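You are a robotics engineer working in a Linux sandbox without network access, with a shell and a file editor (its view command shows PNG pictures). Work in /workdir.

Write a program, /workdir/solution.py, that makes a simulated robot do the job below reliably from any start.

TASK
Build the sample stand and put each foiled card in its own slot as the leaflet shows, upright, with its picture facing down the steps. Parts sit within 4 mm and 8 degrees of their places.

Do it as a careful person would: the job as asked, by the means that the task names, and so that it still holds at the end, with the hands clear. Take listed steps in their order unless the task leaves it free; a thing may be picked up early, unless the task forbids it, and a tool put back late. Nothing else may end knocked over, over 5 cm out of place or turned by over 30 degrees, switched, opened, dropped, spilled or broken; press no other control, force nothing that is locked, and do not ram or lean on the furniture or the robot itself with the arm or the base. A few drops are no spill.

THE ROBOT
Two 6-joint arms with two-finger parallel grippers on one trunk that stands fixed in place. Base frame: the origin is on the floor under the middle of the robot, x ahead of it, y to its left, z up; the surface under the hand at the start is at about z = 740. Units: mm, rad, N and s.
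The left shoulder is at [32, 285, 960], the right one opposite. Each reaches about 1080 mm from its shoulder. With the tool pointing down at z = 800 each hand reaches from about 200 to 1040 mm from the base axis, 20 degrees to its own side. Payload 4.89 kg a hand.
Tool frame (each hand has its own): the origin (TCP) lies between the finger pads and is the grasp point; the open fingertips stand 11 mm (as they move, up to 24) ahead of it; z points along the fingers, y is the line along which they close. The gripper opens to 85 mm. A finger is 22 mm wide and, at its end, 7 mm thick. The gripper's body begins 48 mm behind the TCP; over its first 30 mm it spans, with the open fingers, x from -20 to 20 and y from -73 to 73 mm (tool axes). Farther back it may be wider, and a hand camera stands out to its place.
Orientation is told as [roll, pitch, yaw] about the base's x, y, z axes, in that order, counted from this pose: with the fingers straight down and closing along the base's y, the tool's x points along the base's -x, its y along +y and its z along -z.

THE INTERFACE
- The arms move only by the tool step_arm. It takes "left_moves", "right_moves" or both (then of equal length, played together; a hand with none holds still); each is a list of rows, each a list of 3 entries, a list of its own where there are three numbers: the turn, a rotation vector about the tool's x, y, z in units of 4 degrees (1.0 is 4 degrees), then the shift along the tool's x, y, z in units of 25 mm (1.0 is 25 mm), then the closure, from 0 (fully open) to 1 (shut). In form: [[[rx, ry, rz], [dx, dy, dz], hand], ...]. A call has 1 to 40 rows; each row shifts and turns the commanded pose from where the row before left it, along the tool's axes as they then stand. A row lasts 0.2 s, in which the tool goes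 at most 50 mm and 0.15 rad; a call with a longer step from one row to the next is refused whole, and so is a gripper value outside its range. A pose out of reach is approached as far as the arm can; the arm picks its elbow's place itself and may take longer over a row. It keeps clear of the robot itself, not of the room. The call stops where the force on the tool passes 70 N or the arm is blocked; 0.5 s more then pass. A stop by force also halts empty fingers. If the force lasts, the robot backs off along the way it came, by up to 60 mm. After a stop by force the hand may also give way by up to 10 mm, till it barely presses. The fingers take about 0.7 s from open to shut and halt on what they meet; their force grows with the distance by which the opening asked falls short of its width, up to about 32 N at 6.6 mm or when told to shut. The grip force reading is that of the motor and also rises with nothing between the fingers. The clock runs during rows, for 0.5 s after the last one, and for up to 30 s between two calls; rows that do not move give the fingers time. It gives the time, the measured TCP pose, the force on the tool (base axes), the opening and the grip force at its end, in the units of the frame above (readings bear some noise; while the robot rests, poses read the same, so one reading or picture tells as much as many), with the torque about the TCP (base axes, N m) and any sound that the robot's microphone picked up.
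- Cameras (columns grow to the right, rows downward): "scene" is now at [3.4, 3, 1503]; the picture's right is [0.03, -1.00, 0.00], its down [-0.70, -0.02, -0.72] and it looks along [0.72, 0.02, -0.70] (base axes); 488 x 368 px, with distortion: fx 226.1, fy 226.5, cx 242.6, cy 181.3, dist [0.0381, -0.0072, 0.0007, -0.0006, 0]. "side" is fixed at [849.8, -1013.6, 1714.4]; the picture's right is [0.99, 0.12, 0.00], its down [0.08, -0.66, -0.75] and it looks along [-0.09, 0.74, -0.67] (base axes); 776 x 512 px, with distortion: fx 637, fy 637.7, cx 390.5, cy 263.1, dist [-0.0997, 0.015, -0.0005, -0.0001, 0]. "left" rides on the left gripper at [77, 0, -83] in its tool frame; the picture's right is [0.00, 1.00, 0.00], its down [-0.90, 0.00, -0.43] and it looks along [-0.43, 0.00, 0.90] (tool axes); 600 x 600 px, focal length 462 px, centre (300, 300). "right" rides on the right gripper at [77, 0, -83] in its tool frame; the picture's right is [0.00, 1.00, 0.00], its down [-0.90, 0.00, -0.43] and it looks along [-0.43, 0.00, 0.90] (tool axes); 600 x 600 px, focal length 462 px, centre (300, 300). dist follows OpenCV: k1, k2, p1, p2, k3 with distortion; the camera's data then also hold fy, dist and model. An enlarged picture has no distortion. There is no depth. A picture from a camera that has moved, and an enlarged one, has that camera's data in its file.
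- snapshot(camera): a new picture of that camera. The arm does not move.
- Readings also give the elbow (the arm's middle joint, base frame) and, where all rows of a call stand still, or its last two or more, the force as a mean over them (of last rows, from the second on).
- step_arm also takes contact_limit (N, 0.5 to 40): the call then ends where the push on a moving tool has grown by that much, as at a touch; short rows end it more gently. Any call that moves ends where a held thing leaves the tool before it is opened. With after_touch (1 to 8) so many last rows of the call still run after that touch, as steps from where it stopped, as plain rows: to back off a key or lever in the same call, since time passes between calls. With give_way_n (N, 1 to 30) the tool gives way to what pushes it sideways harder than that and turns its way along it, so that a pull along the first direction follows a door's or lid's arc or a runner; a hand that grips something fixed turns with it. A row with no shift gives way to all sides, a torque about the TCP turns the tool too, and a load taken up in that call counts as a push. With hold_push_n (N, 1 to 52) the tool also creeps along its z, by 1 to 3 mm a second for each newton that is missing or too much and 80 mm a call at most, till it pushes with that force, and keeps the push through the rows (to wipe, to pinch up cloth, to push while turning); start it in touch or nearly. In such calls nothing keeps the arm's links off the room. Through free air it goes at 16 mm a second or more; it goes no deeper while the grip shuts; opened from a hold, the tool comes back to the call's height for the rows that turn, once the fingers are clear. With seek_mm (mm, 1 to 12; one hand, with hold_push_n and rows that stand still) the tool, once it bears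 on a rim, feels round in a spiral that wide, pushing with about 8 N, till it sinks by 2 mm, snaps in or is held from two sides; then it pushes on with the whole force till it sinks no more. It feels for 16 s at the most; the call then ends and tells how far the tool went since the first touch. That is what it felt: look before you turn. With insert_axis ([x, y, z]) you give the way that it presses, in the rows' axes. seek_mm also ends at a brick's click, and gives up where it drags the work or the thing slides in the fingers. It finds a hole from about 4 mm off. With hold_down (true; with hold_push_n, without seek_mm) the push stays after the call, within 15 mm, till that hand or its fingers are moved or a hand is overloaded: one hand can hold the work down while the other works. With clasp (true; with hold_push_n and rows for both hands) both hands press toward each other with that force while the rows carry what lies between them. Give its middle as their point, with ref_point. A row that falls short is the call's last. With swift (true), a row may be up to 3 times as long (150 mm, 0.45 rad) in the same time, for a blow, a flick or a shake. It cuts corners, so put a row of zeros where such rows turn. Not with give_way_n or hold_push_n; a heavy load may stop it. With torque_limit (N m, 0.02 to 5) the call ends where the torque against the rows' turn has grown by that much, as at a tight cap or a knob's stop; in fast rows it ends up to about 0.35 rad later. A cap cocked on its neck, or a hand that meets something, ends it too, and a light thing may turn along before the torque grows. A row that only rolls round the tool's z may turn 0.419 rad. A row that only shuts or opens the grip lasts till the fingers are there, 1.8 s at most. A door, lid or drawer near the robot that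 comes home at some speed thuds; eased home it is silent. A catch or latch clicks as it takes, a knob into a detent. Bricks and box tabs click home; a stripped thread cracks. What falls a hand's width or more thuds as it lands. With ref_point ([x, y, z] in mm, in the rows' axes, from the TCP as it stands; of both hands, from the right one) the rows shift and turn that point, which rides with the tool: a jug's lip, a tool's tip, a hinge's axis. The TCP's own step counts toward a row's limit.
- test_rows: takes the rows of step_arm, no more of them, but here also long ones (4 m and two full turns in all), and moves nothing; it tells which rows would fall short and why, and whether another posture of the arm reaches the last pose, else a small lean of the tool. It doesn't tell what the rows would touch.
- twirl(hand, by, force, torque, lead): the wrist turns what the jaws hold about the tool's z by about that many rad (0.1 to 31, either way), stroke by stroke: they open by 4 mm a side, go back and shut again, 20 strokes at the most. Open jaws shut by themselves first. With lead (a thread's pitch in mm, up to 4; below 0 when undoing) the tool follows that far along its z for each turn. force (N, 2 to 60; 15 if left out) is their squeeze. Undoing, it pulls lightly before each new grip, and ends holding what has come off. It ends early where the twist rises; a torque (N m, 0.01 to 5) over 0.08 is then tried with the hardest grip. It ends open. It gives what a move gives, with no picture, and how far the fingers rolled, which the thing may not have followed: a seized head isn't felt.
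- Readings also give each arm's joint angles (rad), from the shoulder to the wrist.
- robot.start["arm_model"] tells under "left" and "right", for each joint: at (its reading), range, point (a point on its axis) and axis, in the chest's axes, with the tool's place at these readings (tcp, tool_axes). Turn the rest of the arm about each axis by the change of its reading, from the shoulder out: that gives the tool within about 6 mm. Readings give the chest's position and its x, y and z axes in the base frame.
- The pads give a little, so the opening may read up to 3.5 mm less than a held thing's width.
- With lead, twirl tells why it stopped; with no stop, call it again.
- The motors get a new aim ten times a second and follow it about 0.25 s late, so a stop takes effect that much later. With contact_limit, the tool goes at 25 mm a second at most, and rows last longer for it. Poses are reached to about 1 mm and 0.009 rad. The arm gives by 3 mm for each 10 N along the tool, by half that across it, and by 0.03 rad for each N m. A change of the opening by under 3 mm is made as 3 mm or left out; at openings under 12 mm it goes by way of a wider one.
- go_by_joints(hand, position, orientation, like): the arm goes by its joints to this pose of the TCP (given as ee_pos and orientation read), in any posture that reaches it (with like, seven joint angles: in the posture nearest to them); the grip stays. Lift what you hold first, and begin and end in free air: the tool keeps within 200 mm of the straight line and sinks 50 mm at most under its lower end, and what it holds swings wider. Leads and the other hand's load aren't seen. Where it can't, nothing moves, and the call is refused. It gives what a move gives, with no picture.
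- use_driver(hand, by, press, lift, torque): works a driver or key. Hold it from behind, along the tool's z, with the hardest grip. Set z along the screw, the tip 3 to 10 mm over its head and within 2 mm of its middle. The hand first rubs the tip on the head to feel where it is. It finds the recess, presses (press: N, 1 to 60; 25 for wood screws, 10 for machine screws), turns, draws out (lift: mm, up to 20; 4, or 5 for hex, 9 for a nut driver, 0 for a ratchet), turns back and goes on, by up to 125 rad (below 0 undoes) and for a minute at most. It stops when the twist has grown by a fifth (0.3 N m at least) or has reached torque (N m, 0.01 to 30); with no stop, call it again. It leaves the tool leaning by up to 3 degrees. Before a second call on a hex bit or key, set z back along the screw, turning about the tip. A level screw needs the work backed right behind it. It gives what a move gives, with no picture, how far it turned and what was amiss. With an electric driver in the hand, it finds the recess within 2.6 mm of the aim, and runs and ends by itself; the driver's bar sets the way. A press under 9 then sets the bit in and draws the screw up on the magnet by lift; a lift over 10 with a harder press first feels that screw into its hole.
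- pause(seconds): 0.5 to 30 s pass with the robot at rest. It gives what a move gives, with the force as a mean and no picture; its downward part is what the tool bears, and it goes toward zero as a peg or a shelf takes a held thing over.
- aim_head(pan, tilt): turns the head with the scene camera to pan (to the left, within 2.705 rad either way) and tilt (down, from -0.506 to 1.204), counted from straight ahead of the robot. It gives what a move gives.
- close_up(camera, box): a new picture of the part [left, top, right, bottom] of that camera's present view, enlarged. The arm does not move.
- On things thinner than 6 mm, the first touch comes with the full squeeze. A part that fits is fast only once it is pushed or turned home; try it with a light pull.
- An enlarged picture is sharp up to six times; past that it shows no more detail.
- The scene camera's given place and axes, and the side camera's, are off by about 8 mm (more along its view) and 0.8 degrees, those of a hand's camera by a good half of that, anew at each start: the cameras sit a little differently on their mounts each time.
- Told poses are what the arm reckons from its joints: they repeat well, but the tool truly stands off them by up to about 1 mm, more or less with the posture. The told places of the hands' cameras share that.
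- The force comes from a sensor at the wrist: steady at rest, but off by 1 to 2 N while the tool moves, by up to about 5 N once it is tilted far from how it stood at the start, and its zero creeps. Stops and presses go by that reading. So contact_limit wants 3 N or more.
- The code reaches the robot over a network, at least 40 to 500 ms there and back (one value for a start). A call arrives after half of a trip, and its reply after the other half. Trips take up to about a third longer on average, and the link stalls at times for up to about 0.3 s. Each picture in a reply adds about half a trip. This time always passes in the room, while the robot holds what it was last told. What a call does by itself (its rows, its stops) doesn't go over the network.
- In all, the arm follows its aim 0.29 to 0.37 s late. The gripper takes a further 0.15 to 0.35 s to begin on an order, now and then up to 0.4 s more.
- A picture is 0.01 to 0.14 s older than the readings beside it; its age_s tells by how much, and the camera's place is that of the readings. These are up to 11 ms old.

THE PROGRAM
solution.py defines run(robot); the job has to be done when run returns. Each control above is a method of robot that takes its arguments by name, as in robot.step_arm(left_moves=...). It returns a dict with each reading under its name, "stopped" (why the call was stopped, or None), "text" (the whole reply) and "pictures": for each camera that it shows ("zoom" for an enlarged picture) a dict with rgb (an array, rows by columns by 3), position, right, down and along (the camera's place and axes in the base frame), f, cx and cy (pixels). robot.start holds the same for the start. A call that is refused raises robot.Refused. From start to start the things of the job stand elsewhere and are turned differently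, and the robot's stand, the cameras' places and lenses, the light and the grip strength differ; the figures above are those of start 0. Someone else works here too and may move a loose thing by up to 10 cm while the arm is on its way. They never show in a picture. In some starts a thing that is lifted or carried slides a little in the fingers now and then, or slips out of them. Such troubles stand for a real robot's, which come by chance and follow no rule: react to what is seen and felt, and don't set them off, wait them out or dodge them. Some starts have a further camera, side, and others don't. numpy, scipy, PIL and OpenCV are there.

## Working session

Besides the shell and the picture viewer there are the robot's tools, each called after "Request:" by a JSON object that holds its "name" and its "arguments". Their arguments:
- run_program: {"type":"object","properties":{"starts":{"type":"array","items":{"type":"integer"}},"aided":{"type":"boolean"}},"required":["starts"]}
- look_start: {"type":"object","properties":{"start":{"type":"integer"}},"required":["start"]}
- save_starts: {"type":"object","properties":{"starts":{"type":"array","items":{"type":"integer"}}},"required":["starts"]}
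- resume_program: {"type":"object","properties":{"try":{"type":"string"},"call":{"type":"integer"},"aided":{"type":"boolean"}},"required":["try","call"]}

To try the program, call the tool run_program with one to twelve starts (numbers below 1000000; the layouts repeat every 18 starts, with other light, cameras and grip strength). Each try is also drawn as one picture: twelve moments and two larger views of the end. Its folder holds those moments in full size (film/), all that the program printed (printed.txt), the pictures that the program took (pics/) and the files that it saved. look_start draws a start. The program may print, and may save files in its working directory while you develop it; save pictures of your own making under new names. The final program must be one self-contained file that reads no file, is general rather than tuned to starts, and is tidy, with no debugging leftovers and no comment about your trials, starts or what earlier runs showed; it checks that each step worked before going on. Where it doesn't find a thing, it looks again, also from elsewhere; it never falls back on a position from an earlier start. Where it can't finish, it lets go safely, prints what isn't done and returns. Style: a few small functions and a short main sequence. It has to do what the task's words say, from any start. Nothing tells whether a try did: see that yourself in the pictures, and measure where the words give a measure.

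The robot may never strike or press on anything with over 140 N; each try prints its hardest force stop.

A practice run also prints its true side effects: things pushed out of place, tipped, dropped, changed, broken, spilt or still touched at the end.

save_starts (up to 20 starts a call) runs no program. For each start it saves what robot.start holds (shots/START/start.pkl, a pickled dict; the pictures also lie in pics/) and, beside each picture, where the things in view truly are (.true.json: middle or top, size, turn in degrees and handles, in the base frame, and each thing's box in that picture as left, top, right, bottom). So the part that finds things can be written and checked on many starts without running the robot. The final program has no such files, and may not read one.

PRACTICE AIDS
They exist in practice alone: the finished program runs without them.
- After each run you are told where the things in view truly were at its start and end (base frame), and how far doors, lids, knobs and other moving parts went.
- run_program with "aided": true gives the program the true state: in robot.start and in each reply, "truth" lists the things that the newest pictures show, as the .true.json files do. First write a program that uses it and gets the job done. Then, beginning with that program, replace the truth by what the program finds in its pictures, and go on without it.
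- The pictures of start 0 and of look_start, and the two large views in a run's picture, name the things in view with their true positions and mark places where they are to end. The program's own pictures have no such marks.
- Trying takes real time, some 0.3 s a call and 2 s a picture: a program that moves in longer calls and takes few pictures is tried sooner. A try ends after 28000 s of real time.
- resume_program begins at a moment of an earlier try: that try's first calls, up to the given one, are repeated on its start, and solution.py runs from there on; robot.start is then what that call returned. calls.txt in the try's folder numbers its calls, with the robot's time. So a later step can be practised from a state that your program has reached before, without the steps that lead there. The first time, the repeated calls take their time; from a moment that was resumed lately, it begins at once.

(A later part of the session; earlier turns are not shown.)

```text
   SEATED blue wreath card of step 3 True 0.51 mm 0.24 deg [907.78  19.6  885.66]
   SEATED black flower card of step 3 True 2.44 mm 1.19 deg [909.74 -44.55 886.37]
   SEATED cream star card of step 3 True 3.48 mm 1.55 deg [ 904.04 -108.93  885.96]
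The stand is built and all nine cards are in their slots.



                                                                                                                                                                                                                                                                                                                                                                                                                                                                                                                                                                                                                                                                                                                                                                                                                                                                                                                                                                                                                                                                                                                                                                                                                                                                                                                                                                                                                                                                                                                                                                                                                                                                                                                                                                                                                                                                                                                                                                                                                                                                                
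cpu 227.0 calls 473

start 6015: the program ran to its end; ended at 983 s after 430 calls; force stops 0; side effects: none; picture: runs/059_start6015/film.png
truly, at the start (base frame, mm): stepped cheek middle [720.0, 305.0, 798.0], turned -90.0 degrees; stepped cheek middle [886.0, 305.0, 798.0], turned -90.0 degrees; card rail middle [803.0, 240.0, 761.0], turned 0.0 degrees; flower sample middle [753.0, -333.0, 789.0], turned -90.0 degrees; star sample middle [853.0, -247.0, 789.0], turned -90.0 degrees; wreath sample middle [703.0, -247.0, 789.0], turned -90.0 degrees; card rail middle [803.0, 185.0, 761.0], turned 0.0 degrees; star sample middle [803.0, -333.0, 789.0], turned -90.0 degrees; wreath sample middle [903.0, -247.0, 789.0], turned -90.0 degrees; flower sample middle [703.0, -333.0, 789.0], turned -90.0 degrees; card rail middle [657.0, 28.0, 761.0], turned -78.0 degrees; wreath sample middle [803.0, -247.0, 789.0], turned -90.0 degrees; flower sample middle [753.0, -247.0, 789.0], turned -90.0 degrees; star sample middle [853.0, -333.0, 789.0], turned -90.0 degrees; work board middle [803.0, -25.0, 752.0], turned -90.0 degrees; stand plinth middle [813.0, -45.0, 761.0], turned -90.0 degrees
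truly, at the end (base frame, mm): stepped cheek middle [813.0, -151.0, 806.0], turned -90.0 degrees; stepped cheek middle [813.0, 60.0, 806.0], turned -90.0 degrees; card rail middle [813.0, -45.0, 825.0], turned -90.0 degrees; flower sample middle [768.0, -240.0, 801.0], turned -90.0 degrees; star sample middle [769.0, -45.0, 833.0], turned -90.0 degrees; wreath sample middle [770.0, -110.0, 833.0], turned -90.0 degrees; card rail middle [857.0, -45.0, 851.0], turned 90.0 degrees; star sample middle [812.0, 19.0, 859.0], turned -90.0 degrees; wreath sample middle [811.0, -45.0, 859.0], turned -90.0 degrees; flower sample middle [813.0, -109.0, 859.0], turned -90.0 degrees; card rail middle [769.0, -46.0, 799.0], turned -89.0 degrees; wreath sample middle [855.0, 19.0, 885.0], turned -90.0 degrees; flower sample middle [753.0, -247.0, 789.0], turned -90.0 degrees; star sample middle [857.0, -109.0, 885.0], turned -89.0 degrees; folded blue t-shirt middle [824.0, 475.0, 771.0], turned -89.0 degrees; folded blue t-shirt middle [823.0, 466.0, 750.0], turned -91.0 degrees
 normal [-1.   -0.01 -0.  ] up [-0.    0.01  1.  ]
AGAIN lacking [] built 12
SLID False [ 752.39 -247.07  789.48] [ 0.66 -0.01 90.03] -> [ 752.39 -247.07  789.48] [ 0.66 -0.01 90.03] up [ 0.01 -0.    1.  ]
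SLID False [ 768.09 -239.82  801.84] [-0.02  0.31 90.46] -> [ 768.09 -239.82  801.84] [-0.02  0.31 90.46] up [-0.    0.01  1.  ]
Setback: the cream flower card of step 1 is not in sight or out of reach.
Not done: cream flower card of step 1, black flower card of step 3



                                                                                                                                                                                                                                                                                                                                                                                                                                                                                                                                                                                                                                                                                                                                                                                                                                                                                                                                                                                                                                                                                                                                                                                                                                                                                                                                                                                                                                                                                                                                                                                                                                                                                                                                                                                                                                                                                                                                                                                                                                                                                
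cpu 206.4 calls 431

start 6016: the program ran to its end; ended at 1160 s after 482 calls; force stops 2, the hardest at 70 N; side effects: none; picture: runs/059_start6016/film.png
truly, at the start (base frame, mm): stepped cheek middle [720.0, 405.0, 798.0], turned -90.0 degrees; stepped cheek middle [886.0, 405.0, 798.0], turned -90.0 degrees; card rail middle [803.0, 340.0, 761.0], turned 0.0 degrees; flower sample middle [753.0, -233.0, 789.0], turned -90.0 degrees; star sample middle [853.0, -147.0, 789.0], turned -90.0 degrees; wreath sample middle [703.0, -147.0, 789.0], turned -90.0 degrees; card rail middle [803.0, 285.0, 761.0], turned 0.0 degrees; star sample middle [803.0, -233.0, 789.0], turned -90.0 degrees; wreath sample middle [903.0, -147.0, 789.0], turned -90.0 degrees; flower sample middle [703.0, -233.0, 789.0], turned -90.0 degrees; card rail middle [803.0, 230.0, 761.0], turned 0.0 degrees; wreath sample middle [803.0, -147.0, 789.0], turned -90.0 degrees; flower sample middle [753.0, -147.0, 789.0], turned -90.0 degrees; star sample middle [853.0, -233.0, 789.0], turned -90.0 degrees; stand plinth middle [813.0, 55.0, 761.0], turned -90.0 degrees; work board middle [803.0, 75.0, 752.0], turned -90.0 degrees
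truly, at the end (base frame, mm): stepped cheek middle [813.0, -50.0, 806.0], turned -90.0 degrees; stepped cheek middle [813.0, 160.0, 806.0], turned -90.0 degrees; card rail middle [769.0, 54.0, 799.0], turned 90.0 degrees; flower sample middle [770.0, 118.0, 833.0], turned -90.0 degrees; star sample middle [769.0, 53.0, 833.0], turned -90.0 degrees; wreath sample middle [769.0, -10.0, 833.0], turned -91.0 degrees; card rail middle [857.0, 55.0, 851.0], turned -90.0 degrees; star sample middle [814.0, 117.0, 859.0], turned -90.0 degrees; wreath sample middle [816.0, 53.0, 859.0], turned -90.0 degrees; flower sample middle [813.0, -10.0, 859.0], turned -90.0 degrees; card rail middle [813.0, 54.0, 825.0], turned 90.0 degrees; wreath sample middle [858.0, 120.0, 885.0], turned -90.0 degrees; flower sample middle [856.0, 55.0, 885.0], turned -90.0 degrees; star sample middle [858.0, -8.0, 885.0], turned -90.0 degrees; folded blue t-shirt middle [824.0, 575.0, 771.0], turned -89.0 degrees; folded blue t-shirt middle [823.0, 566.0, 750.0], turned -91.0 degrees
59.2 ]
   SEATED cream wreath card of step 2 True 1.37 mm 1.32 deg [814.1   53.08 860.56]
   SEATED blue flower card of step 2 True 0.70 mm 2.07 deg [812.17 -10.15 860.06]
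   SEATED blue wreath card of step 3 True 2.67 mm 2.06 deg [859.08 119.7  886.21]
   SEATED cream star card of step 3 True 0.95 mm 0.33 deg [856.97  -8.52 886.13]
   SEATED black flower card of step 3 True 1.00 mm 0.38 deg [855.33  55.15 886.46]
The stand is built and all nine cards are in their slots.



                                                                                                                                                                                                                                                                                                                                                                                                                                                                                                                                                                                                                                                                                                                                                                                                                                                                                                                                                                                                                                                                                                                                                                                                                                                                                                                                                                                                                                                                                                                                                                                                                                                                                                                                                                                                                                                                                                                                                                                                                                                                                
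cpu 170.5 calls 483

start 6017: the program ran to its end; ended at 860 s after 383 calls; force stops 0; side effects: none; picture: runs/059_start6017/film.png
truly, at the start (base frame, mm): stepped cheek middle [720.0, 305.0, 798.0], turned -90.0 degrees; stepped cheek middle [886.0, 305.0, 798.0], turned -90.0 degrees; card rail middle [908.0, 264.0, 761.0], turned 174.0 degrees; flower sample middle [753.0, -333.0, 789.0], turned -90.0 degrees; star sample middle [853.0, -247.0, 789.0], turned -90.0 degrees; wreath sample middle [703.0, -247.0, 789.0], turned -90.0 degrees; card rail middle [803.0, 185.0, 761.0], turned 0.0 degrees; star sample middle [803.0, -333.0, 789.0], turned -90.0 degrees; wreath sample middle [903.0, -247.0, 789.0], turned -90.0 degrees; flower sample middle [703.0, -333.0, 789.0], turned -90.0 degrees; card rail middle [803.0, 130.0, 761.0], turned 0.0 degrees; wreath sample middle [803.0, -247.0, 789.0], turned -90.0 degrees; flower sample middle [753.0, -247.0, 789.0], turned -90.0 degrees; star sample middle [853.0, -333.0, 789.0], turned -90.0 degrees; stand plinth middle [813.0, -45.0, 761.0], turned -90.0 degrees; work board middle [803.0, -25.0, 752.0], turned -90.0 degrees
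truly, at the end (base frame, mm): stepped cheek middle [813.0, -150.0, 806.0], turned -90.0 degrees; stepped cheek middle [813.0, 60.0, 806.0], turned -90.0 degrees; card rail middle [857.0, -45.0, 851.0], turned 90.0 degrees; flower sample middle [768.0, 18.0, 833.0], turned -90.0 degrees; star sample middle [769.0, -46.0, 833.0], turned -90.0 degrees; wreath sample middle [767.0, -109.0, 833.0], turned -90.0 degrees; card rail middle [813.0, -45.0, 825.0], turned -90.0 degrees; star sample middle [814.0, 18.0, 859.0], turned -90.0 degrees; wreath sample middle [812.0, -45.0, 859.0], turned -90.0 degrees; flower sample middle [813.0, -109.0, 859.0], turned -90.0 degrees; card rail middle [769.0, -46.0, 799.0], turned 90.0 degrees; wreath sample middle [857.0, 19.0, 885.0], turned -90.0 degrees; flower sample middle [857.0, -45.0, 885.0], turned -90.0 degrees; star sample middle [857.0, -108.0, 885.0], turned -89.0 degrees; folded blue t-shirt middle [824.0, 475.0, 771.0], turned -89.0 degrees; folded blue t-shirt middle [823.0, 466.0, 750.0], turned -91.0 degrees

   SEATED cream wreath card of step 2 True 1.06 mm 1.17 deg [811.85 -45.41 860.33]
   SEATED blue flower card of step 2 True 1.64 mm 1.77 deg [ 811.09 -108.87  860.15]
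   SEATED blue wreath card of step 3 True 1.15 mm 0.18 deg [855.27  18.78 885.28]
   SEATED black flower card of step 3 True 0.49 mm 0.29 deg [856.23 -44.78 885.7 ]
   SEATED cream star card of step 3 True 0.65 mm 0.33 deg [ 856.88 -108.27  885.73]
The stand is built and all nine cards are in their slots.



                                                                                                                                                                                                                                                                                                                                                                                                                                                                                                                                                                                                                                                                                                                                                                                                                                                                                                                                                                                                                                                                                                                                                                                                                                                                                                                                                                                                                                                                                                                                                                                                                                                                                                                                                                                                                                                                                                                                                                                                                                                                                
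cpu 159.9 calls 384

start 6018: the program ran to its end; ended at 998 s after 440 calls; force stops 0; side effects: none; picture: runs/059_start6018/film.png
truly, at the start (base frame, mm): stepped cheek middle [720.0, 255.0, 798.0], turned -90.0 degrees; stepped cheek middle [886.0, 255.0, 798.0], turned -90.0 degrees; card rail middle [803.0, 190.0, 761.0], turned 0.0 degrees; flower sample middle [753.0, -383.0, 789.0], turned -90.0 degrees; star sample middle [853.0, -297.0, 789.0], turned -90.0 degrees; wreath sample middle [703.0, -297.0, 789.0], turned -90.0 degrees; card rail middle [821.0, 139.0, 761.0], turned 177.0 degrees; star sample middle [803.0, -383.0, 789.0], turned -90.0 degrees; wreath sample middle [903.0, -297.0, 789.0], turned -90.0 degrees; flower sample middle [703.0, -383.0, 789.0], turned -90.0 degrees; card rail middle [803.0, 80.0, 761.0], turned 0.0 degrees; wreath sample middle [803.0, -297.0, 789.0], turned -90.0 degrees; flower sample middle [753.0, -297.0, 789.0], turned -90.0 degrees; star sample middle [853.0, -383.0, 789.0], turned -90.0 degrees
truly, at the end (base frame, mm): stepped cheek middle [813.0, -200.0, 806.0], turned -90.0 degrees; stepped cheek middle [813.0, 10.0, 806.0], turned -90.0 degrees; card rail middle [769.0, -95.0, 799.0], turned -90.0 degrees; flower sample middle [770.0, -31.0, 833.0], turned -90.0 degrees; star sample middle [769.0, -94.0, 833.0], turned -90.0 degrees; wreath sample middle [768.0, -159.0, 833.0], turned -90.0 degrees; card rail middle [857.0, -96.0, 851.0], turned -90.0 degrees; star sample middle [814.0, -31.0, 859.0], turned -90.0 degrees; wreath sample middle [814.0, -95.0, 859.0], turned -90.0 degrees; flower sample middle [815.0, -159.0, 859.0], turned -90.0 degrees; card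 rail middle [814.0, -95.0, 825.0], turned 90.0 degrees; wreath sample middle [857.0, -32.0, 885.0], turned -90.0 degrees; flower sample middle [857.0, -96.0, 885.0], turned -90.0 degrees; star sample middle [857.0, -160.0, 885.0], turned -90.0 degrees; folded blue t-shirt middle [824.0, 425.0, 771.0], turned -89.0 degrees; folded blue t-shirt middle [823.0, 416.0, 750.0], turned -91.0 degrees
 ]
   SEATED blue flower card of step 2 True 1.50 mm 0.89 deg [ 813.08 -158.85  861.33]
   SEATED blue wreath card of step 3 True 1.77 mm 0.89 deg [854.62 -31.47 886.25]
   SEATED black flower card of step 3 True 0.97 mm 0.78 deg [855.74 -95.27 886.75]
   SEATED cream star card of step 3 True 3.17 mm 0.45 deg [ 853.62 -158.9   886.73]
   SEATED black star card of step 2 True 0.53 mm 1.59 deg [813.43 -30.35 859.79]
The stand is built and all nine cards are in their slots.



                                                                                                                                                                                                                                                                                                                                                                                                                                                                                                                                                                                                                                                                                                                                                                                                                                                                                                                                                                                                                                                                                                                                                                                                                                                                                                                                                                                                                                                                                                                                                                                    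                                                                                                                                                                                                                                                                                                                                                                                                                                                                                            
cpu 165.5 calls 441

start 6019: the program ran to its end; ended at 840 s after 381 calls; force stops 0; side effects: none; picture: runs/059_start6019/film.png
truly, at the start (base frame, mm): stepped cheek middle [720.0, 305.0, 798.0], turned -90.0 degrees; stepped cheek middle [886.0, 305.0, 798.0], turned -90.0 degrees; card rail middle [803.0, 240.0, 761.0], turned 0.0 degrees; flower sample middle [753.0, -333.0, 789.0], turned -90.0 degrees; star sample middle [853.0, -247.0, 789.0], turned -90.0 degrees; wreath sample middle [703.0, -247.0, 789.0], turned -90.0 degrees; card rail middle [728.0, 185.0, 761.0], turned -11.0 degrees; star sample middle [803.0, -333.0, 789.0], turned -90.0 degrees; wreath sample middle [903.0, -247.0, 789.0], turned -90.0 degrees; flower sample middle [703.0, -333.0, 789.0], turned -90.0 degrees; card rail middle [803.0, 130.0, 761.0], turned 0.0 degrees; wreath sample middle [803.0, -247.0, 789.0], turned -90.0 degrees; flower sample middle [753.0, -247.0, 789.0], turned -90.0 degrees; star sample middle [853.0, -333.0, 789.0], turned -90.0 degrees; folded blue t-shirt middle [824.0, 475.0, 771.0], turned -89.0 degrees; folded blue t-shirt middle [823.0, 467.0, 750.0], turned -91.0 degrees
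truly, at the end (base frame, mm): stepped cheek middle [813.0, -150.0, 806.0], turned -90.0 degrees; stepped cheek middle [813.0, 60.0, 806.0], turned -90.0 degrees; card rail middle [813.0, -45.0, 825.0], turned -90.0 degrees; flower sample middle [769.0, 18.0, 833.0], turned -90.0 degrees; star sample middle [769.0, -45.0, 833.0], turned -90.0 degrees; wreath sample middle [767.0, -109.0, 833.0], turned -90.0 degrees; card rail middle [769.0, -45.0, 799.0], turned 90.0 degrees; star sample middle [813.0, 19.0, 859.0], turned -90.0 degrees; wreath sample middle [812.0, -45.0, 859.0], turned -90.0 degrees; flower sample middle [811.0, -108.0, 859.0], turned -90.0 degrees; card rail middle [857.0, -45.0, 851.0], turned 90.0 degrees; wreath sample middle [855.0, 18.0, 885.0], turned -90.0 degrees; flower sample middle [857.0, -45.0, 885.0], turned -90.0 degrees; star sample middle [858.0, -109.0, 885.0], turned -90.0 degrees; folded blue t-shirt middle [824.0, 475.0, 771.0], turned -89.0 degrees; folded blue t-shirt middle [823.0, 467.0, 750.0], turned -91.0 degrees

   SEATED cream wreath card of step 2 True 3.89 mm 1.28 deg [810.67 -46.96 860.7 ]
   SEATED blue flower card of step 2 True 2.19 mm 1.20 deg [ 814.09 -111.3   861.06]
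   SEATED blue wreath card of step 3 True 1.07 mm 1.12 deg [856.09  16.38 885.03]
   SEATED black flower card of step 3 True 0.51 mm 1.17 deg [857.16 -47.2  885.32]
   SEATED cream star card of step 3 True 0.87 mm 0.48 deg [ 856.82 -111.06  886.2 ]
The stand is built and all nine cards are in their slots.



                                                                                                                                                                                                                                                                                                                                                                                                                                                                                                                                                                                                                                                                                                                                                                                                                                                                                                                                                                                                                                                                                                                                                                                                                                                                                                                                                                                                                                                                                                                                                                                                                                                                                                                                                                                                                                                                                                                                                                                                                                                                                
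cpu 244.1 calls 382

start 6020: the program ran to its end; ended at 1501 s after 590 calls; force stops 0; side effects: none; picture: runs/059_start6020/film.png
truly, at the start (base frame, mm): stepped cheek middle [720.0, 305.0, 798.0], turned -90.0 degrees; stepped cheek middle [886.0, 305.0, 798.0], turned -90.0 degrees; card rail middle [811.0, 201.0, 761.0], turned 158.0 degrees; flower sample middle [753.0, -333.0, 789.0], turned -90.0 degrees; star sample middle [853.0, -247.0, 789.0], turned -90.0 degrees; wreath sample middle [703.0, -247.0, 789.0], turned -90.0 degrees; card rail middle [976.0, 140.0, 757.0], turned -84.0 degrees; star sample middle [803.0, -333.0, 789.0], turned -90.0 degrees; wreath sample middle [903.0, -247.0, 789.0], turned -90.0 degrees; flower sample middle [703.0, -333.0, 789.0], turned -90.0 degrees; card rail middle [667.0, -76.0, 761.0], turned -70.0 degrees; wreath sample middle [803.0, -247.0, 789.0], turned -90.0 degrees; flower sample middle [753.0, -247.0, 789.0], turned -90.0 degrees; star sample middle [853.0, -333.0, 789.0], turned -90.0 degrees
truly, at the end (base frame, mm): stepped cheek middle [812.0, -150.0, 806.0], turned -90.0 degrees; stepped cheek middle [813.0, 60.0, 806.0], turned -90.0 degrees; card rail middle [857.0, -46.0, 851.0], turned 90.0 degrees; flower sample middle [767.0, 19.0, 833.0], turned -90.0 degrees; star sample middle [771.0, -45.0, 833.0], turned -90.0 degrees; wreath sample middle [769.0, -110.0, 833.0], turned -90.0 degrees; card rail middle [769.0, -46.0, 799.0], turned 90.0 degrees; star sample middle [811.0, 17.0, 859.0], turned -90.0 degrees; wreath sample middle [813.0, -46.0, 859.0], turned -90.0 degrees; flower sample middle [813.0, -110.0, 859.0], turned -90.0 degrees; card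 rail middle [813.0, -46.0, 825.0], turned 90.0 degrees; wreath sample middle [855.0, 18.0, 885.0], turned -90.0 degrees; flower sample middle [857.0, -46.0, 885.0], turned -90.0 degrees; star sample middle [857.0, -109.0, 885.0], turned -90.0 degrees; folded blue t-shirt middle [824.0, 475.0, 771.0], turned -89.0 degrees; folded blue t-shirt middle [823.0, 466.0, 750.0], turned -91.0 degrees

   SEATED cream wreath card of step 2 True 2.17 mm 0.64 deg [811.79 -45.83 862.01]
   SEATED blue flower card of step 2 True 1.62 mm 2.41 deg [ 811.77 -109.64  860.88]
   SEATED black flower card of step 3 True 0.85 mm 1.35 deg [857.76 -45.69 886.61]
   SEATED cream star card of step 3 True 1.81 mm 0.57 deg [ 855.44 -109.09  887.64]
   SEATED blue wreath card of step 3 True 1.88 mm 2.03 deg [855.37  17.95 885.97]
The stand is built and all nine cards are in their slots.



                                                                                                                                                                                                                                                                                                                                                                                                                                                                                                                                                                                                                                                                                                                                                                                                                                                                                                                                                                                                                                                                                                                                                                                                                                                                                                                                                                                                                                                                                                                                                                                     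                                                                                                                                                                                                                                                                                                                                                                                                                                                                                           
cpu 248.0 calls 591

start 6021: the program ran to its end; ended at 988 s after 485 calls; force stops 0; side effects: none; picture: runs/059_start6021/film.png
truly, at the start (base frame, mm): stepped cheek middle [720.0, 305.0, 798.0], turned -90.0 degrees; stepped cheek middle [886.0, 305.0, 798.0], turned -90.0 degrees; card rail middle [803.0, 240.0, 761.0], turned 0.0 degrees; flower sample middle [753.0, -333.0, 789.0], turned -90.0 degrees; star sample middle [853.0, -247.0, 789.0], turned -90.0 degrees; wreath sample middle [703.0, -247.0, 789.0], turned -90.0 degrees; card rail middle [803.0, 185.0, 761.0], turned 0.0 degrees; star sample middle [803.0, -333.0, 789.0], turned -90.0 degrees; wreath sample middle [903.0, -247.0, 789.0], turned -90.0 degrees; flower sample middle [703.0, -333.0, 789.0], turned -90.0 degrees; card rail middle [803.0, 130.0, 761.0], turned 0.0 degrees; wreath sample middle [803.0, -247.0, 789.0], turned -90.0 degrees; flower sample middle [753.0, -247.0, 789.0], turned -90.0 degrees; star sample middle [853.0, -333.0, 789.0], turned -90.0 degrees; stand plinth middle [813.0, -45.0, 761.0], turned -90.0 degrees; work board middle [803.0, -25.0, 752.0], turned -90.0 degrees
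truly, at the end (base frame, mm): stepped cheek middle [813.0, -150.0, 806.0], turned -90.0 degrees; stepped cheek middle [813.0, 60.0, 806.0], turned -90.0 degrees; card rail middle [857.0, -44.0, 851.0], turned -90.0 degrees; flower sample middle [769.0, 19.0, 833.0], turned -90.0 degrees; star sample middle [769.0, -45.0, 833.0], turned -90.0 degrees; wreath sample middle [769.0, -109.0, 833.0], turned -90.0 degrees; card rail middle [813.0, -44.0, 825.0], turned -90.0 degrees; star sample middle [813.0, 19.0, 859.0], turned -90.0 degrees; wreath sample middle [813.0, -44.0, 859.0], turned -90.0 degrees; flower sample middle [812.0, -108.0, 859.0], turned -90.0 degrees; card rail middle [769.0, -45.0, 799.0], turned -90.0 degrees; wreath sample middle [857.0, 19.0, 885.0], turned -90.0 degrees; flower sample middle [857.0, -44.0, 885.0], turned -90.0 degrees; star sample middle [855.0, -108.0, 885.0], turned -90.0 degrees; folded blue t-shirt middle [824.0, 475.0, 771.0], turned -89.0 degrees; folded blue t-shirt middle [823.0, 466.0, 750.0], turned -91.0 degrees

   SEATED cream wreath card of step 2 True 0.84 mm 0.89 deg [813.25 -43.9  860.39]
   SEATED blue flower card of step 2 True 1.09 mm 1.21 deg [ 811.73 -108.44  860.17]
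   SEATED blue wreath card of step 3 True 0.99 mm 0.61 deg [856.09  18.83 885.92]
   SEATED black flower card of step 3 True 0.53 mm 0.34 deg [856.76 -44.04 886.45]
   SEATED cream star card of step 3 True 3.17 mm 1.08 deg [ 853.84 -108.26  886.79]
The stand is built and all nine cards are in their slots.



                                                                                                                                                                                                                                                                                                                                                                                                                                                                                                                                                                                                                                                                                                                                                                                                                                                                                                                                                                                                                                                                                                                                                                                                                                                                                                                                                                                                                                                                                                                                                                                                                                                                                                                                                                                                                                                                                                                                                                                                                                                                                
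cpu 223.6 calls 486
```

```bash
cd /workdir; cat o1.txt o2.txt; python3 dropsum.py 059_ | uniq -c | cut -c1-220
```

```text
056_start6004 321s r73 r87 r73 r33 r36 r73 r24 r73 r36 c22 c17 c20 c21 c21 c26 c37 c22 c21 c22 c20 c20 r73 r73 r73 r36 r73 r73 r73 r73 r32 r92 c22 c20 c19 c32 c24 c22 c38 c23 c19 c18 c25 c21 r73 r25 r73 r35 c94 c96 |  
056_start6005 62s r79 r85 r75 c90 c87 |  
051_start5000 282s r82 r78 r85 c91 c92 |  
051_start5001 447s r95 r95 r99 c95 c96 |  
051_start5002 257s r93 r88 r96 c94 c98 |  
051_start5003 153s r87 r90 r98 c93 c96 |  
051_start5004 186s r94 r93 r99 c93 c39 c35 c57 c55 c57 c41 c38 c53 c55 c37 c95 |  
051_start5005 82s r96 r97 r89 c86 c90 |  
051_start5006 64s r96 r96 r98 c95 c99 |  
056_start6001 61s r79 r80 r92 c77 c81 |  
056_start6006 63s r84 r86 r93 c86 c87 |  
056_start6007 69s r87 r88 r92 c93 c97 |  
056_start6008 66s r86 r97 r73 c94 c94 |  
056_start6009 59s r91 r89 r93 c86 c88 |  
056_start6010 67s r94 r92 r98 c92 c38 c93 |  
051_start5007 314s r92 r98 r98 c92 c98 |  
051_start5008 426s r86 r93 r96 c92 c96 |  
051_start5009 247s r95 r91 r90 c87 c90 |  
051_start5010 152s r88 r83 r96 c92 c96 |  
051_start5011 137s r94 r93 r90 c93 c95 |  
      1 == 059_start6012
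      1    DROP black flower card of step 3 row 9 at [  55.44 -106.59  176.27] call 348
      1    seen black, flower [  54 -193   52] n [-1.  0. -0.] up [-0. -1.  0.]
      1    handover
      1    The stand is built and all nine cards are in their slots.
      1 == 059_start6013
      1    DROP black flower card of step 3 row 6 at [  54.53 -177.25  175.06] call 299
      1    seen black, flower [  90 -222   26] n [ 0. -0.  1.] up [ 1. -0. -0.]
      1    seen black, flower [  87 -223   26] n [-0.  0.  1.] up [ 1. -0.  0.]
      4    slid
      6    !! the black flower card of step 3 is not in sight or out of reach.
      1    Not done: black flower card of step 3
      1 == 059_start6014
      1    !! the rail is not where it was.
      1    DROP cream flower card of step 1 row 11 at [ -34.11 -110.07  123.3 ] call 177
      1    seen cream, flower [ -35 -232   53] n [-1.  0. -0.] up [-0. -1.  0.]
      3    handover
      1    The stand is built and all nine cards are in their slots.
      1 == 059_start6015
      1    !! the right hand was stopped: stopped in row 14 (right hand): the held thing left the tool; the command
      1    seen cream, flower [ -35 -215   63] n [-1. -0.  0.] up [0. 0. 1.]
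      6    !! the cream flower card of step 1 is not in sight or out of reach.
      1    Not done: cream flower card of step 1, black flower card of step 3
      1 == 059_start6016
      1    DROP black flower card of step 3 row 4 at [ -30.15 -170.83  221.5 ] call 301
      1    seen black, flower [ -20 -210   26] n [-0.  0.  1.] up [1. 0. 0.]
      1    seen black, flower [ -26 -214   26] n [-0. -0.  1.] up [1. 0. 0.]
      1    slid
      1    seen black, flower [ -40 -223   26] n [-0. -0.  1.] up [ 1. -0.  0.]
      1    slid
      1    seen black, flower [-118 -231   26] n [-0.  0.  1.] up [1.  0.1 0. ]
      1    slid
      1    scoop
      2    handover
      1    The stand is built and all nine cards are in their slots.
      1 == 059_start6017
      1    DROP blue star card of step 1 row 9 at [-33.84 -83.55 144.16] call 168
      1    seen blue, star [ -32 -194   52] n [-1.  0. -0.] up [-0. -1.  0.]
      1    handover
      1    The stand is built and all nine cards are in their slots.
      1 == 059_start6018
      1    DROP black star card of step 2 row 7 at [   5.77 -109.41  151.02] call 210
      1    seen black, star [  38 -232   26] n [-0.  0.  1.] up [ 0. -1.  0.]
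      1    seen black, star [-121 -232   26] n [-0. -0.  1.] up [ 0. -1. -0.]
      1    slid
      1    scoop
      3    handover
      1    The stand is built and all nine cards are in their slots.
      1 == 059_start6019
      1    DROP blue wreath card of step 3 row 9 at [  53.71 -109.44  176.69] call 276
      1    seen blue, wreath [  55 -233   52] n [-1. -0. -0.] up [ 0. -1.  0.]
      1    handover
      1    The stand is built and all nine cards are in their slots.
      1 == 059_start6020
      1    DROP blue wreath card of step 3 row 7 at [  53.73 -166.68  175.93] call 297
      1    seen blue, wreath [  98 -221   26] n [-0.  0.  1.] up [1. 0. 0.]
      1    seen blue, wreath [  86 -223   26] n [-0.  0.  1.] up [1. 0. 0.]
      4    slid
      1    seen blue, wreath [ -48 -252   26] n [0. 0. 1.] up [ 1.  0. -0.]
      1    slid
      1    seen blue, wreath [-119 -251   26] n [0. 0. 1.] up [ 1. -0. -0.]
      1    slid
      1    scoop
      2    handover
      1    The stand is built and all nine cards are in their slots.
      1 == 059_start6021
      1    !! the right hand was stopped: stopped in row 6 (right hand): the held thing left the tool; the commande
      1    !! the left hand was stopped: stopped in row 5 (left hand): the held thing left the tool; the commanded 
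      1    !! the right hand was stopped: stopped in row 5 (right hand): the held thing left the tool; the commande
      1    DROP cream wreath card of step 2 row 6 at [  11.08 -153.17  150.69] call 335
      1    seen cream, wreath [   2 -190   62] n [-1.   0.  -0.2] up [-0.2  0.   1. ]
      1    The stand is built and all nine cards are in their slots.
```

```bash
cd /workdir && cat drg.py | head -30; python3 drg.py 059_start6013 | cut -c1-200 | head -50; python3 drg.py 059_start6020 | cut -c1-200 | head -70; python3 drg.py 059_start6016 | cut -c1-200 | head -50
```

```text
import sys,glob,pickle,numpy as np
from scipy.spatial.transform import Rotation as R
np.set_printoptions(precision=1,suppress=True,linewidth=170)
for run in sys.argv[1:]:
  for d in sorted(glob.glob(f'runs/{run}*')):
    log=pickle.load(open(d+'/log.pkl','rb'));print('==',d);prev=None
    for i,(n,k,r) in enumerate(log):
        if n=='step_arm':
            h='left' if 'left_moves' in k else 'right'
            if k.get('contact_limit',0)>4:
                rows=k[h+'_moves']
                print(i,h[0],k.get('hold_push_n'),'rows',len(rows),'len %.0f'%sum(25*np.linalg.norm(x[1]) for x in rows),'turn %.0f'%sum(4*x[0][2] for x in rows),'from',np.array(prev[h+'_ee_pos']),'went',np.subtract(r[h+'_ee_pos'],prev[h+'_ee_pos']),'dyaw %.0f'%np.degrees(r[h+'_orientation'][2]-prev[h+'_orientation'][2]),'F',r[h+'_contact_force'],'w',r[h+'_gripper_width'],(r['stopped'] or '')[:18])
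            if r['stopped'] and 'changed by as much' not in r['stopped']: print('   ',i,r['stopped'][:100])
            prev=r
== runs/059_start6013
    66 stopped in row 3 (left hand): it sank and bears again, or is held from two sides; the commanded pose
348 r 16 rows 10 len 10 turn -0 from [ 893.8 -197.4  790.3] went [-5.7 -0.9 -0.4] dyaw 0 F [7.8, 1.6, 15.4] w 0.0 
349 r 16 rows 10 len 20 turn 0 from [ 888.1 -198.3  789.9] went [-19.1  -3.8   0.2] dyaw -0 F [7.1, 1.7, 14.9] w 0.0 
350 r 16 rows 10 len 20 turn 0 from [ 869.  -202.1  790.1] went [-18.8  -4.   -0.4] dyaw 0 F [7.5, 1.5, 15.7] w 0.0 
351 r 16 rows 10 len 20 turn 0 from [ 850.2 -206.1  789.7] went [-18.2  -4.3  -1.5] dyaw -0 F [8.5, 2.5, 15.6] w 0.0 
376 r 16 rows 10 len 10 turn 0 from [ 890.  -198.3  790.3] went [-5.9 -2.6 -0.2] dyaw 0 F [6.9, 3.6, 15.4] w 0.0 
377 r 16 rows 10 len 20 turn -0 from [ 884.1 -200.9  790.1] went [-18.3  -6.6  -0.1] dyaw 0 F [7.6, 2.8, 15.1] w 0.0 
378 r 16 rows 10 len 20 turn -0 from [ 865.8 -207.5  790. ] went [-19.1  -6.8  -2.2] dyaw 0 F [6.7, 4.8, 12.3] w 0.0 
403 r 16 rows 10 len 10 turn -0 from [ 890.4 -199.5  790.3] went [-6.3 -0.2 -0.3] dyaw 1 F [8.4, -0.2, 15.8] w 0.0 
404 r 16 rows 10 len 20 turn -0 from [ 884.1 -199.7  790. ] went [-19.3  -1.1  -0.1] dyaw 0 F [8.2, 0.2, 15.3] w 0.0 
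405 r 16 rows 10 len 20 turn -0 from [ 864.8 -200.8  789.9] went [-20.3  -1.2  -1.9] dyaw 0 F [8.0, 1.8, 12.2] w 0.0 
430 r 16 rows 10 len 10 turn 0 from [ 915.6 -199.3  790.4] went [-6.3 -1.1 -0.4] dyaw 0 F [8.0, 1.6, 15.0] w 0.0 
431 r 16 rows 10 len 20 turn -0 from [ 909.3 -200.4  790. ] went [-19.7  -3.7   0. ] dyaw 0 F [8.1, 1.5, 15.6] w 0.0 
432 r 16 rows 10 len 20 turn -0 from [ 889.6 -204.1  790. ] went [-20.3  -4.5   0.1] dyaw 0 F [7.9, 1.6, 15.5] w 0.0 
433 r 16 rows 10 len 20 turn -0 from [ 869.3 -208.6  790.1] went [-20.   -3.7  -0.1] dyaw -0 F [6.3, 2.2, 14.1] w 0.0 
434 r 16 rows 10 len 20 turn -0 from [ 849.3 -212.3  790. ] went [-17.9  -3.3  -1.9] dyaw 0 F [13.6, 6.2, 16.0] w 0.0 
== runs/059_start6020
    45 stopped in row 3 (left hand): it sank and bears again, or is held from two sides; the commanded pose
    69 stopped in row 3 (left hand): it sank and bears again, or is held from two sides; the commanded pose
368 r 16 rows 10 len 10 turn -0 from [ 901.5 -246.4  791. ] went [-5.8 -1.2 -0.2] dyaw 0 F [8.3, 3.4, 16.5] w 0.0 
369 r 16 rows 10 len 20 turn 0 from [ 895.7 -247.6  790.8] went [-19.5  -4.   -0.2] dyaw 0 F [9.0, 2.3, 16.0] w 0.0 
370 r 16 rows 10 len 20 turn 0 from [ 876.2 -251.6  790.6] went [-21.   -3.6   0.2] dyaw 0 F [7.7, 2.6, 14.1] w 0.0 
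371 r 16 rows 10 len 20 turn 0 from [ 855.2 -255.2  790.8] went [-18.8  -3.8  -2. ] dyaw -0 F [9.3, 2.7, 16.3] w 0.0 
396 r 16 rows 10 len 10 turn -0 from [ 888.4 -248.1  791.1] went [-6.2 -1.  -0.2] dyaw 0 F [7.9, 2.0, 14.9] w 0.0 
397 r 16 rows 10 len 20 turn -0 from [ 882.2 -249.1  790.9] went [-19.5  -4.1  -0.4] dyaw 0 F [7.5, 2.5, 15.2] w 0.0 
398 r 16 rows 10 len 20 turn -0 from [ 862.7 -253.2  790.5] went [-20.7  -4.2  -0.3] dyaw 0 F [4.9, 2.5, 14.9] w 0.0 
399 r 16 rows 10 len 20 turn -0 from [ 842.  -257.4  790.2] went [-18.4  -3.6  -1.5] dyaw -0 F [10.5, 3.3, 15.6] w 0.0 
424 r 16 rows 10 len 10 turn -0 from [ 888.8 -248.2  790.9] went [-6.2 -1.9 -0.1] dyaw 1 F [8.0, 4.7, 15.0] w 0.0 
425 r 16 rows 10 len 20 turn -0 from [ 882.6 -250.1  790.8] went [-19.   -6.9  -0.3] dyaw 0 F [7.9, 3.3, 15.9] w 0.0 
426 r 16 rows 10 len 20 turn -0 from [ 863.6 -257.   790.5] went [-19.1  -6.8  -1.7] dyaw 0 F [5.9, 4.9, 13.5] w 0.0 
451 r 16 rows 10 len 10 turn -0 from [ 888.8 -248.3  791.3] went [-6.3 -0.1 -0.5] dyaw 0 F [7.9, 1.9, 14.9] w 0.0 
452 r 16 rows 10 len 20 turn 0 from [ 882.5 -248.4  790.8] went [-19.7  -1.4  -0.1] dyaw 0 F [8.7, 1.1, 15.9] w 0.0 
453 r 16 rows 10 len 20 turn 0 from [ 862.8 -249.8  790.7] went [-19.9  -1.1  -1.8] dyaw 0 F [7.8, 1.5, 12.7] w 0.0 
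478 r 16 rows 10 len 10 turn -0 from [ 912.8 -248.8  791.2] went [-5.2 -1.3 -0.4] dyaw 1 F [7.4, 3.3, 14.7] w 0.0 
479 r 16 rows 10 len 20 turn 0 from [ 907.6 -250.1  790.8] went [-19.5  -4.1  -0.1] dyaw 0 F [7.1, 3.0, 16.3] w 0.0 
480 r 16 rows 10 len 20 turn 0 from [ 888.1 -254.2  790.7] went [-18.5  -4.2   0. ] dyaw 0 F [8.1, 1.7, 15.3] w 0.0 
481 r 16 rows 10 len 20 turn 0 from [ 869.6 -258.4  790.7] went [-19.   -4.3   0. ] dyaw 0 F [8.5, 3.0, 17.2] w 0.0 
482 r 16 rows 10 len 20 turn 0 from [ 850.6 -262.7  790.7] went [-19.1  -3.9  -0.1] dyaw -0 F [6.7, 2.6, 14.5] w 0.0 
483 r 16 rows 10 len 20 turn 0 from [ 831.5 -266.6  790.6] went [-18.1  -4.1   0.1] dyaw 0 F [9.3, 2.5, 17.9] w 0.0 
484 r 16 rows 10 len 20 turn 0 from [ 813.4 -270.7  790.7] went [-19.9  -4.2   0.1] dyaw 0 F [7.3, 1.3, 14.7] w 0.0 
485 r 16 rows 10 len 20 turn 0 from [ 793.5 -274.9  790.8] went [-19.   -4.1  -0.3] dyaw 0 F [7.5, 1.4, 15.2] w 0.0 
486 r 16 rows 10 len 20 turn 0 from [ 774.5 -279.   790.5] went [-19.   -4.    0.2] dyaw 0 F [7.4, 3.9, 14.3] w 0.0 
487 r 16 rows 10 len 20 turn 0 from [ 755.5 -283.   790.7] went [-18.5  -4.1  -0.1] dyaw 0 F [9.2, 2.3, 15.3] w 0.0 
488 r 16 rows 9 len 18 turn 0 from [ 737.  -287.1  790.6] went [-17.3  -3.5   0. ] dyaw -0 F [6.8, 2.6, 14.6] w 0.0 
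513 r 3 rows 10 len 10 turn 0 from [ 807.8 -277.2  788.4] went [-9.5  0.1 -0.3] dyaw -1 F [3.2, 0.7, 3.6] w 30.4 
514 r 3 rows 10 len 20 turn -0 from [ 798.3 -277.1  788.1] went [-20.7  -0.1   0.1] dyaw 0 F [3.0, 1.1, 2.1] w 30.4 
515 r 3 rows 10 len 20 turn -0 from [ 777.6 -277.2  788.2] went [-19.7  -0.1   0. ] dyaw 0 F [4.9, 1.2, 5.1] w 30.4 
516 r 3 rows 10 len 20 turn -0 from [ 757.9 -277.3  788.2] went [-20.4   0.5   0. ] dyaw -0 F [3.3, 1.4, 2.4] w 30.4 
517 r 3 rows 2 len 4 turn -0 from [ 737.5 -276.8  788.2] went [-3.7 -0.1  0. ] dyaw 0 F [2.2, 1.2, 2.3] w 30.4 
== runs/059_start6016
350 r 16 rows 10 len 10 turn 0 from [ 782.4 -134.8  790.3] went [-5.  -2.8 -0.6] dyaw -0 F [3.9, 4.0, 16.1] w 0.0 
351 r 16 rows 10 len 20 turn -0 from [ 777.4 -137.6  789.7] went [-3.4 -2.   0.7] dyaw 0 F [-0.8, -0.4, 1.5] w 0.0 stopped in row 5 (
    351 stopped in row 5 (right hand): the force on the tool passed its limit at 70 N (the readings are from
376 r 16 rows 10 len 10 turn 0 from [ 776.9 -139.4  790. ] went [-4.7 -3.7 -0.2] dyaw 0 F [6.2, 5.1, 14.8] w 0.0 
377 r 16 rows 10 len 20 turn -0 from [ 772.2 -143.1  789.8] went [-14.8 -13.7   0. ] dyaw 0 F [6.8, 6.3, 15.4] w 0.0 
378 r 16 rows 10 len 20 turn -0 from [ 757.4 -156.8  789.8] went [-14.9 -12.7  -0.1] dyaw 0 F [7.5, 5.6, 15.0] w 0.0 
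379 r 16 rows 10 len 20 turn -0 from [ 742.5 -169.5  789.7] went [-15.5 -13.3  -0.2] dyaw -0 F [5.3, 6.2, 13.6] w 0.0 
380 r 16 rows 10 len 20 turn -0 from [ 727.  -182.8  789.5] went [-6.8 -6.  -1.6] dyaw -0 F [-0.7, -0.3, 1.7] w 0.0 stopped in row 6 (
    380 stopped in row 6 (right hand): the force on the tool passed its limit at 70 N (the readings are from
405 r 3 rows 10 len 10 turn 0 from [ 817.5 -143.   787.3] went [-9.5 -1.1  0.1] dyaw -1 F [1.8, -0.5, 1.6] w 30.4 
406 r 3 rows 10 len 20 turn 0 from [ 808.  -144.1  787.4] went [-20.6  -1.4   0. ] dyaw 0 F [2.5, 0.2, 2.9] w 30.4 
407 r 3 rows 10 len 20 turn 0 from [ 787.4 -145.5  787.4] went [-19.3  -1.6   0.2] dyaw 0 F [2.3, 0.8, 2.8] w 30.4 
408 r 3 rows 10 len 20 turn 0 from [ 768.1 -147.1  787.6] went [-19.8  -2.3   0. ] dyaw 0 F [2.5, 0.5, 2.3] w 30.4 
409 r 3 rows 7 len 14 turn 0 from [ 748.3 -149.4  787.6] went [-13.6  -0.4  -0.2] dyaw 0 F [3.0, 0.6, 3.1] w 30.4 
```

```bash
cd /workdir && cat mkstate.py resumehook.py; cat twin.py | head -40; grep -n "DROP\|Setback\|AGAIN lack\|SLID" runs/059_start6015/printed.txt | cut -c1-160 | head; grep -n "Setback" -B8 runs/059_start6014/printed.txt | cut -c1-200 | head -30
```

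```text
"""mkstate.py RUN N [exp file]: solution.py that resumes with the bench state after call N"""
import sys,base64,io,contextlib
from replay import *
def state(run,N):
    d=glob.glob(f'runs/{run}*')[0]
    G=module(open(d+'/solution.py').read());log=load(run)
    off=G['_pick_state'](log[0][2])['N'] if '_STATES' in G else 0
    rb=Replay(log,N-off);G['_cur'][0]=rb;B=[]
    init=G['Bench'].__init__
    def grab(s,r): init(s,r);B.append(s)
    G['Bench'].__init__=grab
    with contextlib.redirect_stdout(io.StringIO()):
        try:G['_run'](rb)
        except End:pass
    b=B[0];assert len(rb.log)-1==N-off,len(rb.log)
    T=lambda t:dict(shape=t.shape.name,pose=t.pose,holder=t.holder.name if t.holder else None,pivot=t.pivot,label=t.label,origin=t.origin,grasped=t.grasped)
    st=rb.start;sc={k:v for k,v in st['pictures']['scene'].items() if k!='rgb'};sc['shape']=st['pictures']['scene']['rgb'].shape
    return dict(N=N,t=[l[2]['t'] for l in rb.log if 't' in l[2]][-1],at=np.r_[b.left.pose[:3,3],b.right.pose[:3,3]],things=[T(t) for t in b.things],built={(p[0].name,*p[1:]):b.things.index(t) for p,t in b.built.items()},head=b.head,
        mounts=[h.mount.pose for h in b.hands],closures=[h.closure for h in b.hands],scene=sc,start={k:st[k] for k in('arm_model','chest position')})
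def cached(run,N):
    import os
    f=f'states/{run}_{N}.pkl';os.makedirs('states',exist_ok=True)
    if not os.path.exists(f): pickle.dump(state(run,int(N)),open(f,'wb'))
    return pickle.load(open(f,'rb'))
if __name__=='__main__':
    S=[cached(*a.split(':')) for a in sys.argv[1:] if ':' in a]
    for s in S: print(s['N'],'t',s['t'],'built',len(s['built']),'held',[t['shape'] for t in s['things'] if t['holder']])
    src=open('core.py').read()+open('devhook.py').read()+'\n_STATES = _pickle.loads(%r)\n'%pickle.dumps(S)+open('resumehook.py').read()
    for a in sys.argv[1:]:
        if a.endswith('.py'): src+=open(a).read()
    open('solution.py','w').write(src)
_init = Bench.__init__
def _pick_state(start):
    return min(_STATES, key=lambda s: norm(s['at'] - np.r_[start['left_ee_pos'], start['right_ee_pos']]) + 0.1 * abs(s['t'] - start['t']))
def _resume(self, robot):
    _STATE = _pick_state(robot.start); print('RESUMED', _STATE['N'], _STATE['t'], robot.start['t'])
    sc = dict(_STATE['scene']); sc['rgb'] = np.zeros(sc.pop('shape'), np.uint8)
    robot.start = {**robot.start, **_STATE['start'], 'pictures': {'scene': sc}}
    _init(self, robot)
    shapes = {s.name: s for s in (BOARD, PLINTH, CHEEK, RAIL, CARD)}
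    for d in _STATE['things']:
        t = Thing(shapes[d['shape']], d['pose'], getattr(self, d['holder']) if d['holder'] else None)
        t.pivot, t.label, t.origin, t.grasped = d['pivot'] if d['pivot'].ndim == 2 else np.eye(4), d['label'], d['origin'], d['grasped']
        self.things.append(t)
    self.board, self.plinth = self.things[:2]
    self.built = {(shapes[p[0]], *p[1:]): self.things[i] for p, i in _STATE['built'].items()}
    self.head, self.surveyed = _STATE['head'], True
    for h, m, c in zip(self.hands, _STATE['mounts'], _STATE['closures']): h.mount.pose, h.closure = m, c
    h = max(self.hands, key=lambda h: apart(h.pose, h.home)[0])
    self.focus = h.pose[:2, 3] if apart(h.pose, h.home)[0] > 30 else apply(self.board.pose, (0, -265, 0))[:2]
Bench.__init__ = _resume
class _Budget(Exception): pass
_step0 = Bench.step
def _step(self, *a, **k):
    if len(_cur[0].log) > _BUDGET: raise _Budget
    return _step0(self, *a, **k)
Bench.step = _step; _BUDGET = 200
"""twin.py RUN [N..]: replays a run's own program, printing the marks of every twin of each card seated or looked at again; caches states"""
import sys,io,contextlib
from replay import *
run=sys.argv[1];Ns=set(map(int,sys.argv[2:]))
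d=glob.glob(f'runs/{run}*')[0]
G=module(open(d+'/solution.py').read());rb=Replay(load(run));G['_cur'][0]=rb;B=[]
init=G['Bench'].__init__
def grab(s,r): init(s,r);B.append(s)
G['Bench'].__init__=grab
out=sys.stdout;m0=G['marks'];keep={}
def marks(views,part,things):
    v=m0(views,part,things);who=sys._getframe(1).f_code.co_name
    if who=='seat_part' and part.shape is G['CARD']:
        print(len(rb.log)-1,'SEAT',part.label,['%.2f'%m0(views,t,things) for t in G['twins'](part)],file=out,flush=True)
    return v
G['marks']=marks
t0=G['turn_to_marks']
def ttm(views,part,things):
    if sys._getframe(1).f_code.co_name=='look_again' and part.shape is G['CARD']:
        print(len(rb.log)-1,'AGAIN',part.label,G['apply'](part.pose,part.shape.middle),'n',part.pose[:3,1],'up',part.pose[:3,2],['%.2f'%m0(views,t,things) for t in G['twins'](part)],file=out,flush=True)
    t0(views,part,things)
G['turn_to_marks']=ttm
def dump(N):
    b=B[0]
    T=lambda t:dict(shape=t.shape.name,pose=t.pose,holder=t.holder.name if t.holder else None,pivot=t.pivot,label=t.label,origin=t.origin,grasped=t.grasped)
    st=rb.start;sc={k:v for k,v in st['pictures']['scene'].items() if k!='rgb'};sc['shape']=st['pictures']['scene']['rgb'].shape
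    pickle.dump(dict(N=N,t=[l[2]['t'] for l in rb.log if 't' in l[2]][-1],at=np.r_[b.left.pose[:3,3],b.right.pose[:3,3]],things=[T(t) for t in b.things],built={(p[0].name,*p[1:]):b.things.index(t) for p,t in b.built.items()},head=b.head,
        mounts=[h.mount.pose for h in b.hands],closures=[h.closure for h in b.hands],scene=sc,start={k:st[k] for k in('arm_model','chest position')}),open(f'states/{run}_{N}.pkl','wb'))
la=G['look_again']
def look_again(bench):
    N=len(rb.log)-1;dump(N);la(bench);print('STATE before',N,'after',len(rb.log)-1,file=out,flush=True);dump(len(rb.log)-1)
G['look_again']=look_again
with contextlib.redirect_stdout(io.StringIO()):
    try:G['_run'](rb)
    except (End,Exception) as e:print(repr(e),file=out)
print('done')
144:Setback: the right hand was stopped: stopped in row 14 (right hand): the held thing left the tool; the commanded pose is now the measured one.
163:AGAIN lacking [] built 5
305:SLID False [ 752.56 -247.05  789.27] [ 0.58 -0.04 90.05] -> [ 752.56 -247.05  789.27] [ 0.58 -0.04 90.05] up [ 0.01 -0.    1.  ]
306:SLID False [ 768.28 -239.68  801.86] [ 0.08  0.23 90.17] -> [ 768.28 -239.68  801.86] [ 0.08  0.23 90.17] up [0. 0. 1.]
307:Setback: the cream flower card of step 1 is not in sight or out of reach.
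320:AGAIN lacking [] built 12
321:SLID False [ 752.37 -246.88  789.47] [ 0.82 -0.03 90.21] -> [ 752.37 -246.88  789.47] [ 0.82 -0.03 90.21] up [ 0.01 -0.    1.  ]
322:SLID False [ 768.07 -239.74  801.9 ] [-0.02  0.27 90.42] -> [ 768.07 -239.74  801.9 ] [-0.02  0.27 90.42] up [-0.  0.  1.]
323:Setback: the cream flower card of step 1 is not in sight or out of reach.
336:AGAIN lacking [] built 12
78-   #64 feel went [ 0.2 -0.1 -2.5] left 0.55 F [-0.6, -1.1, -0.4] T [0.14, -0.08, 0.02] miss 0.06 | -0.03 0.17
79-   #65 feel went [-0.3  0.2 -5.9] left 0.63 F [0.0, -0.7, -0.8] T [0.09, -0.02, 0.01] miss -0.24 | 0.17 0.37
80-   #66 feel went [ 0.  -0.1 -5.6] left 1.89 F [0.0, -0.3, 2.1] T [0.03, 0.01, 0.0] miss -0.24 | 0.07 0.27
81-   #67 grip 21 -> 21.4  0.1 N  F [-0.4, 0.0, -0.4]
82-   #70 fit(2 views) cheek 0.94 d=-0.13 0.28 -0.30 0.04 0.06 0.01 | plinth 0.85 d=-0.46 0.43 0.01 -0.12 0.05 -0.19 | cam 0.00 d=0.04 -0.01 -0.01 0.01 0.01 0.01
83-   SEATED left cheek True 0.95 mm 0.45 deg [862.79  60.41 807.03]
84-PLAN rail None [803.88 183.26 752.9 ] left tool z [ 0.13 -0.   -0.99] x [-0.99  0.03 -0.13] tips [-0.  0.  4.] dir [-0.13  0.   -0.99] spare 174
85-   #72 search(1 views) rail 0.16 d=-5.08 -8.91 0.04 0.00 -0.01 0.28
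86:Setback: the rail is not where it was.
--
163-   SEATED rail of step 3 True 0.71 mm 0.57 deg [907.99 -44.38 851.42]
164-PLAN card ('cream', 'flower') [ 803.99 -333.18  752.59] right tool z [ 0.02  0.12 -0.99] x [-0.01 -0.99 -0.12] tips [ 0.  0. 20.] dir [ 0.13  0.   -0.99] spare 174
165-   #172 fit(1 views) card 0.59 d=-0.44 -0.42 0.06 -0.09 -0.08 -0.55
166-   #174 feel went [  1.5   7.7 -62.3] left 0.40 F [-0.1, -0.7, 0.6] T [0.1, -0.01, 0.01] 
167-   #175 grip 0 -> 2.3  15.2 N  F [-3.4, 0.0, 0.7]
168-   #177 heard: thud
169-DROP cream flower card of step 1 row 11 at [ -34.11 -110.07  123.3 ] call 177
170-   #178 grip 0 -> 0.0  17.2 N  F [-0.9, -0.5, -0.1]
171:Setback: practice drop.
```

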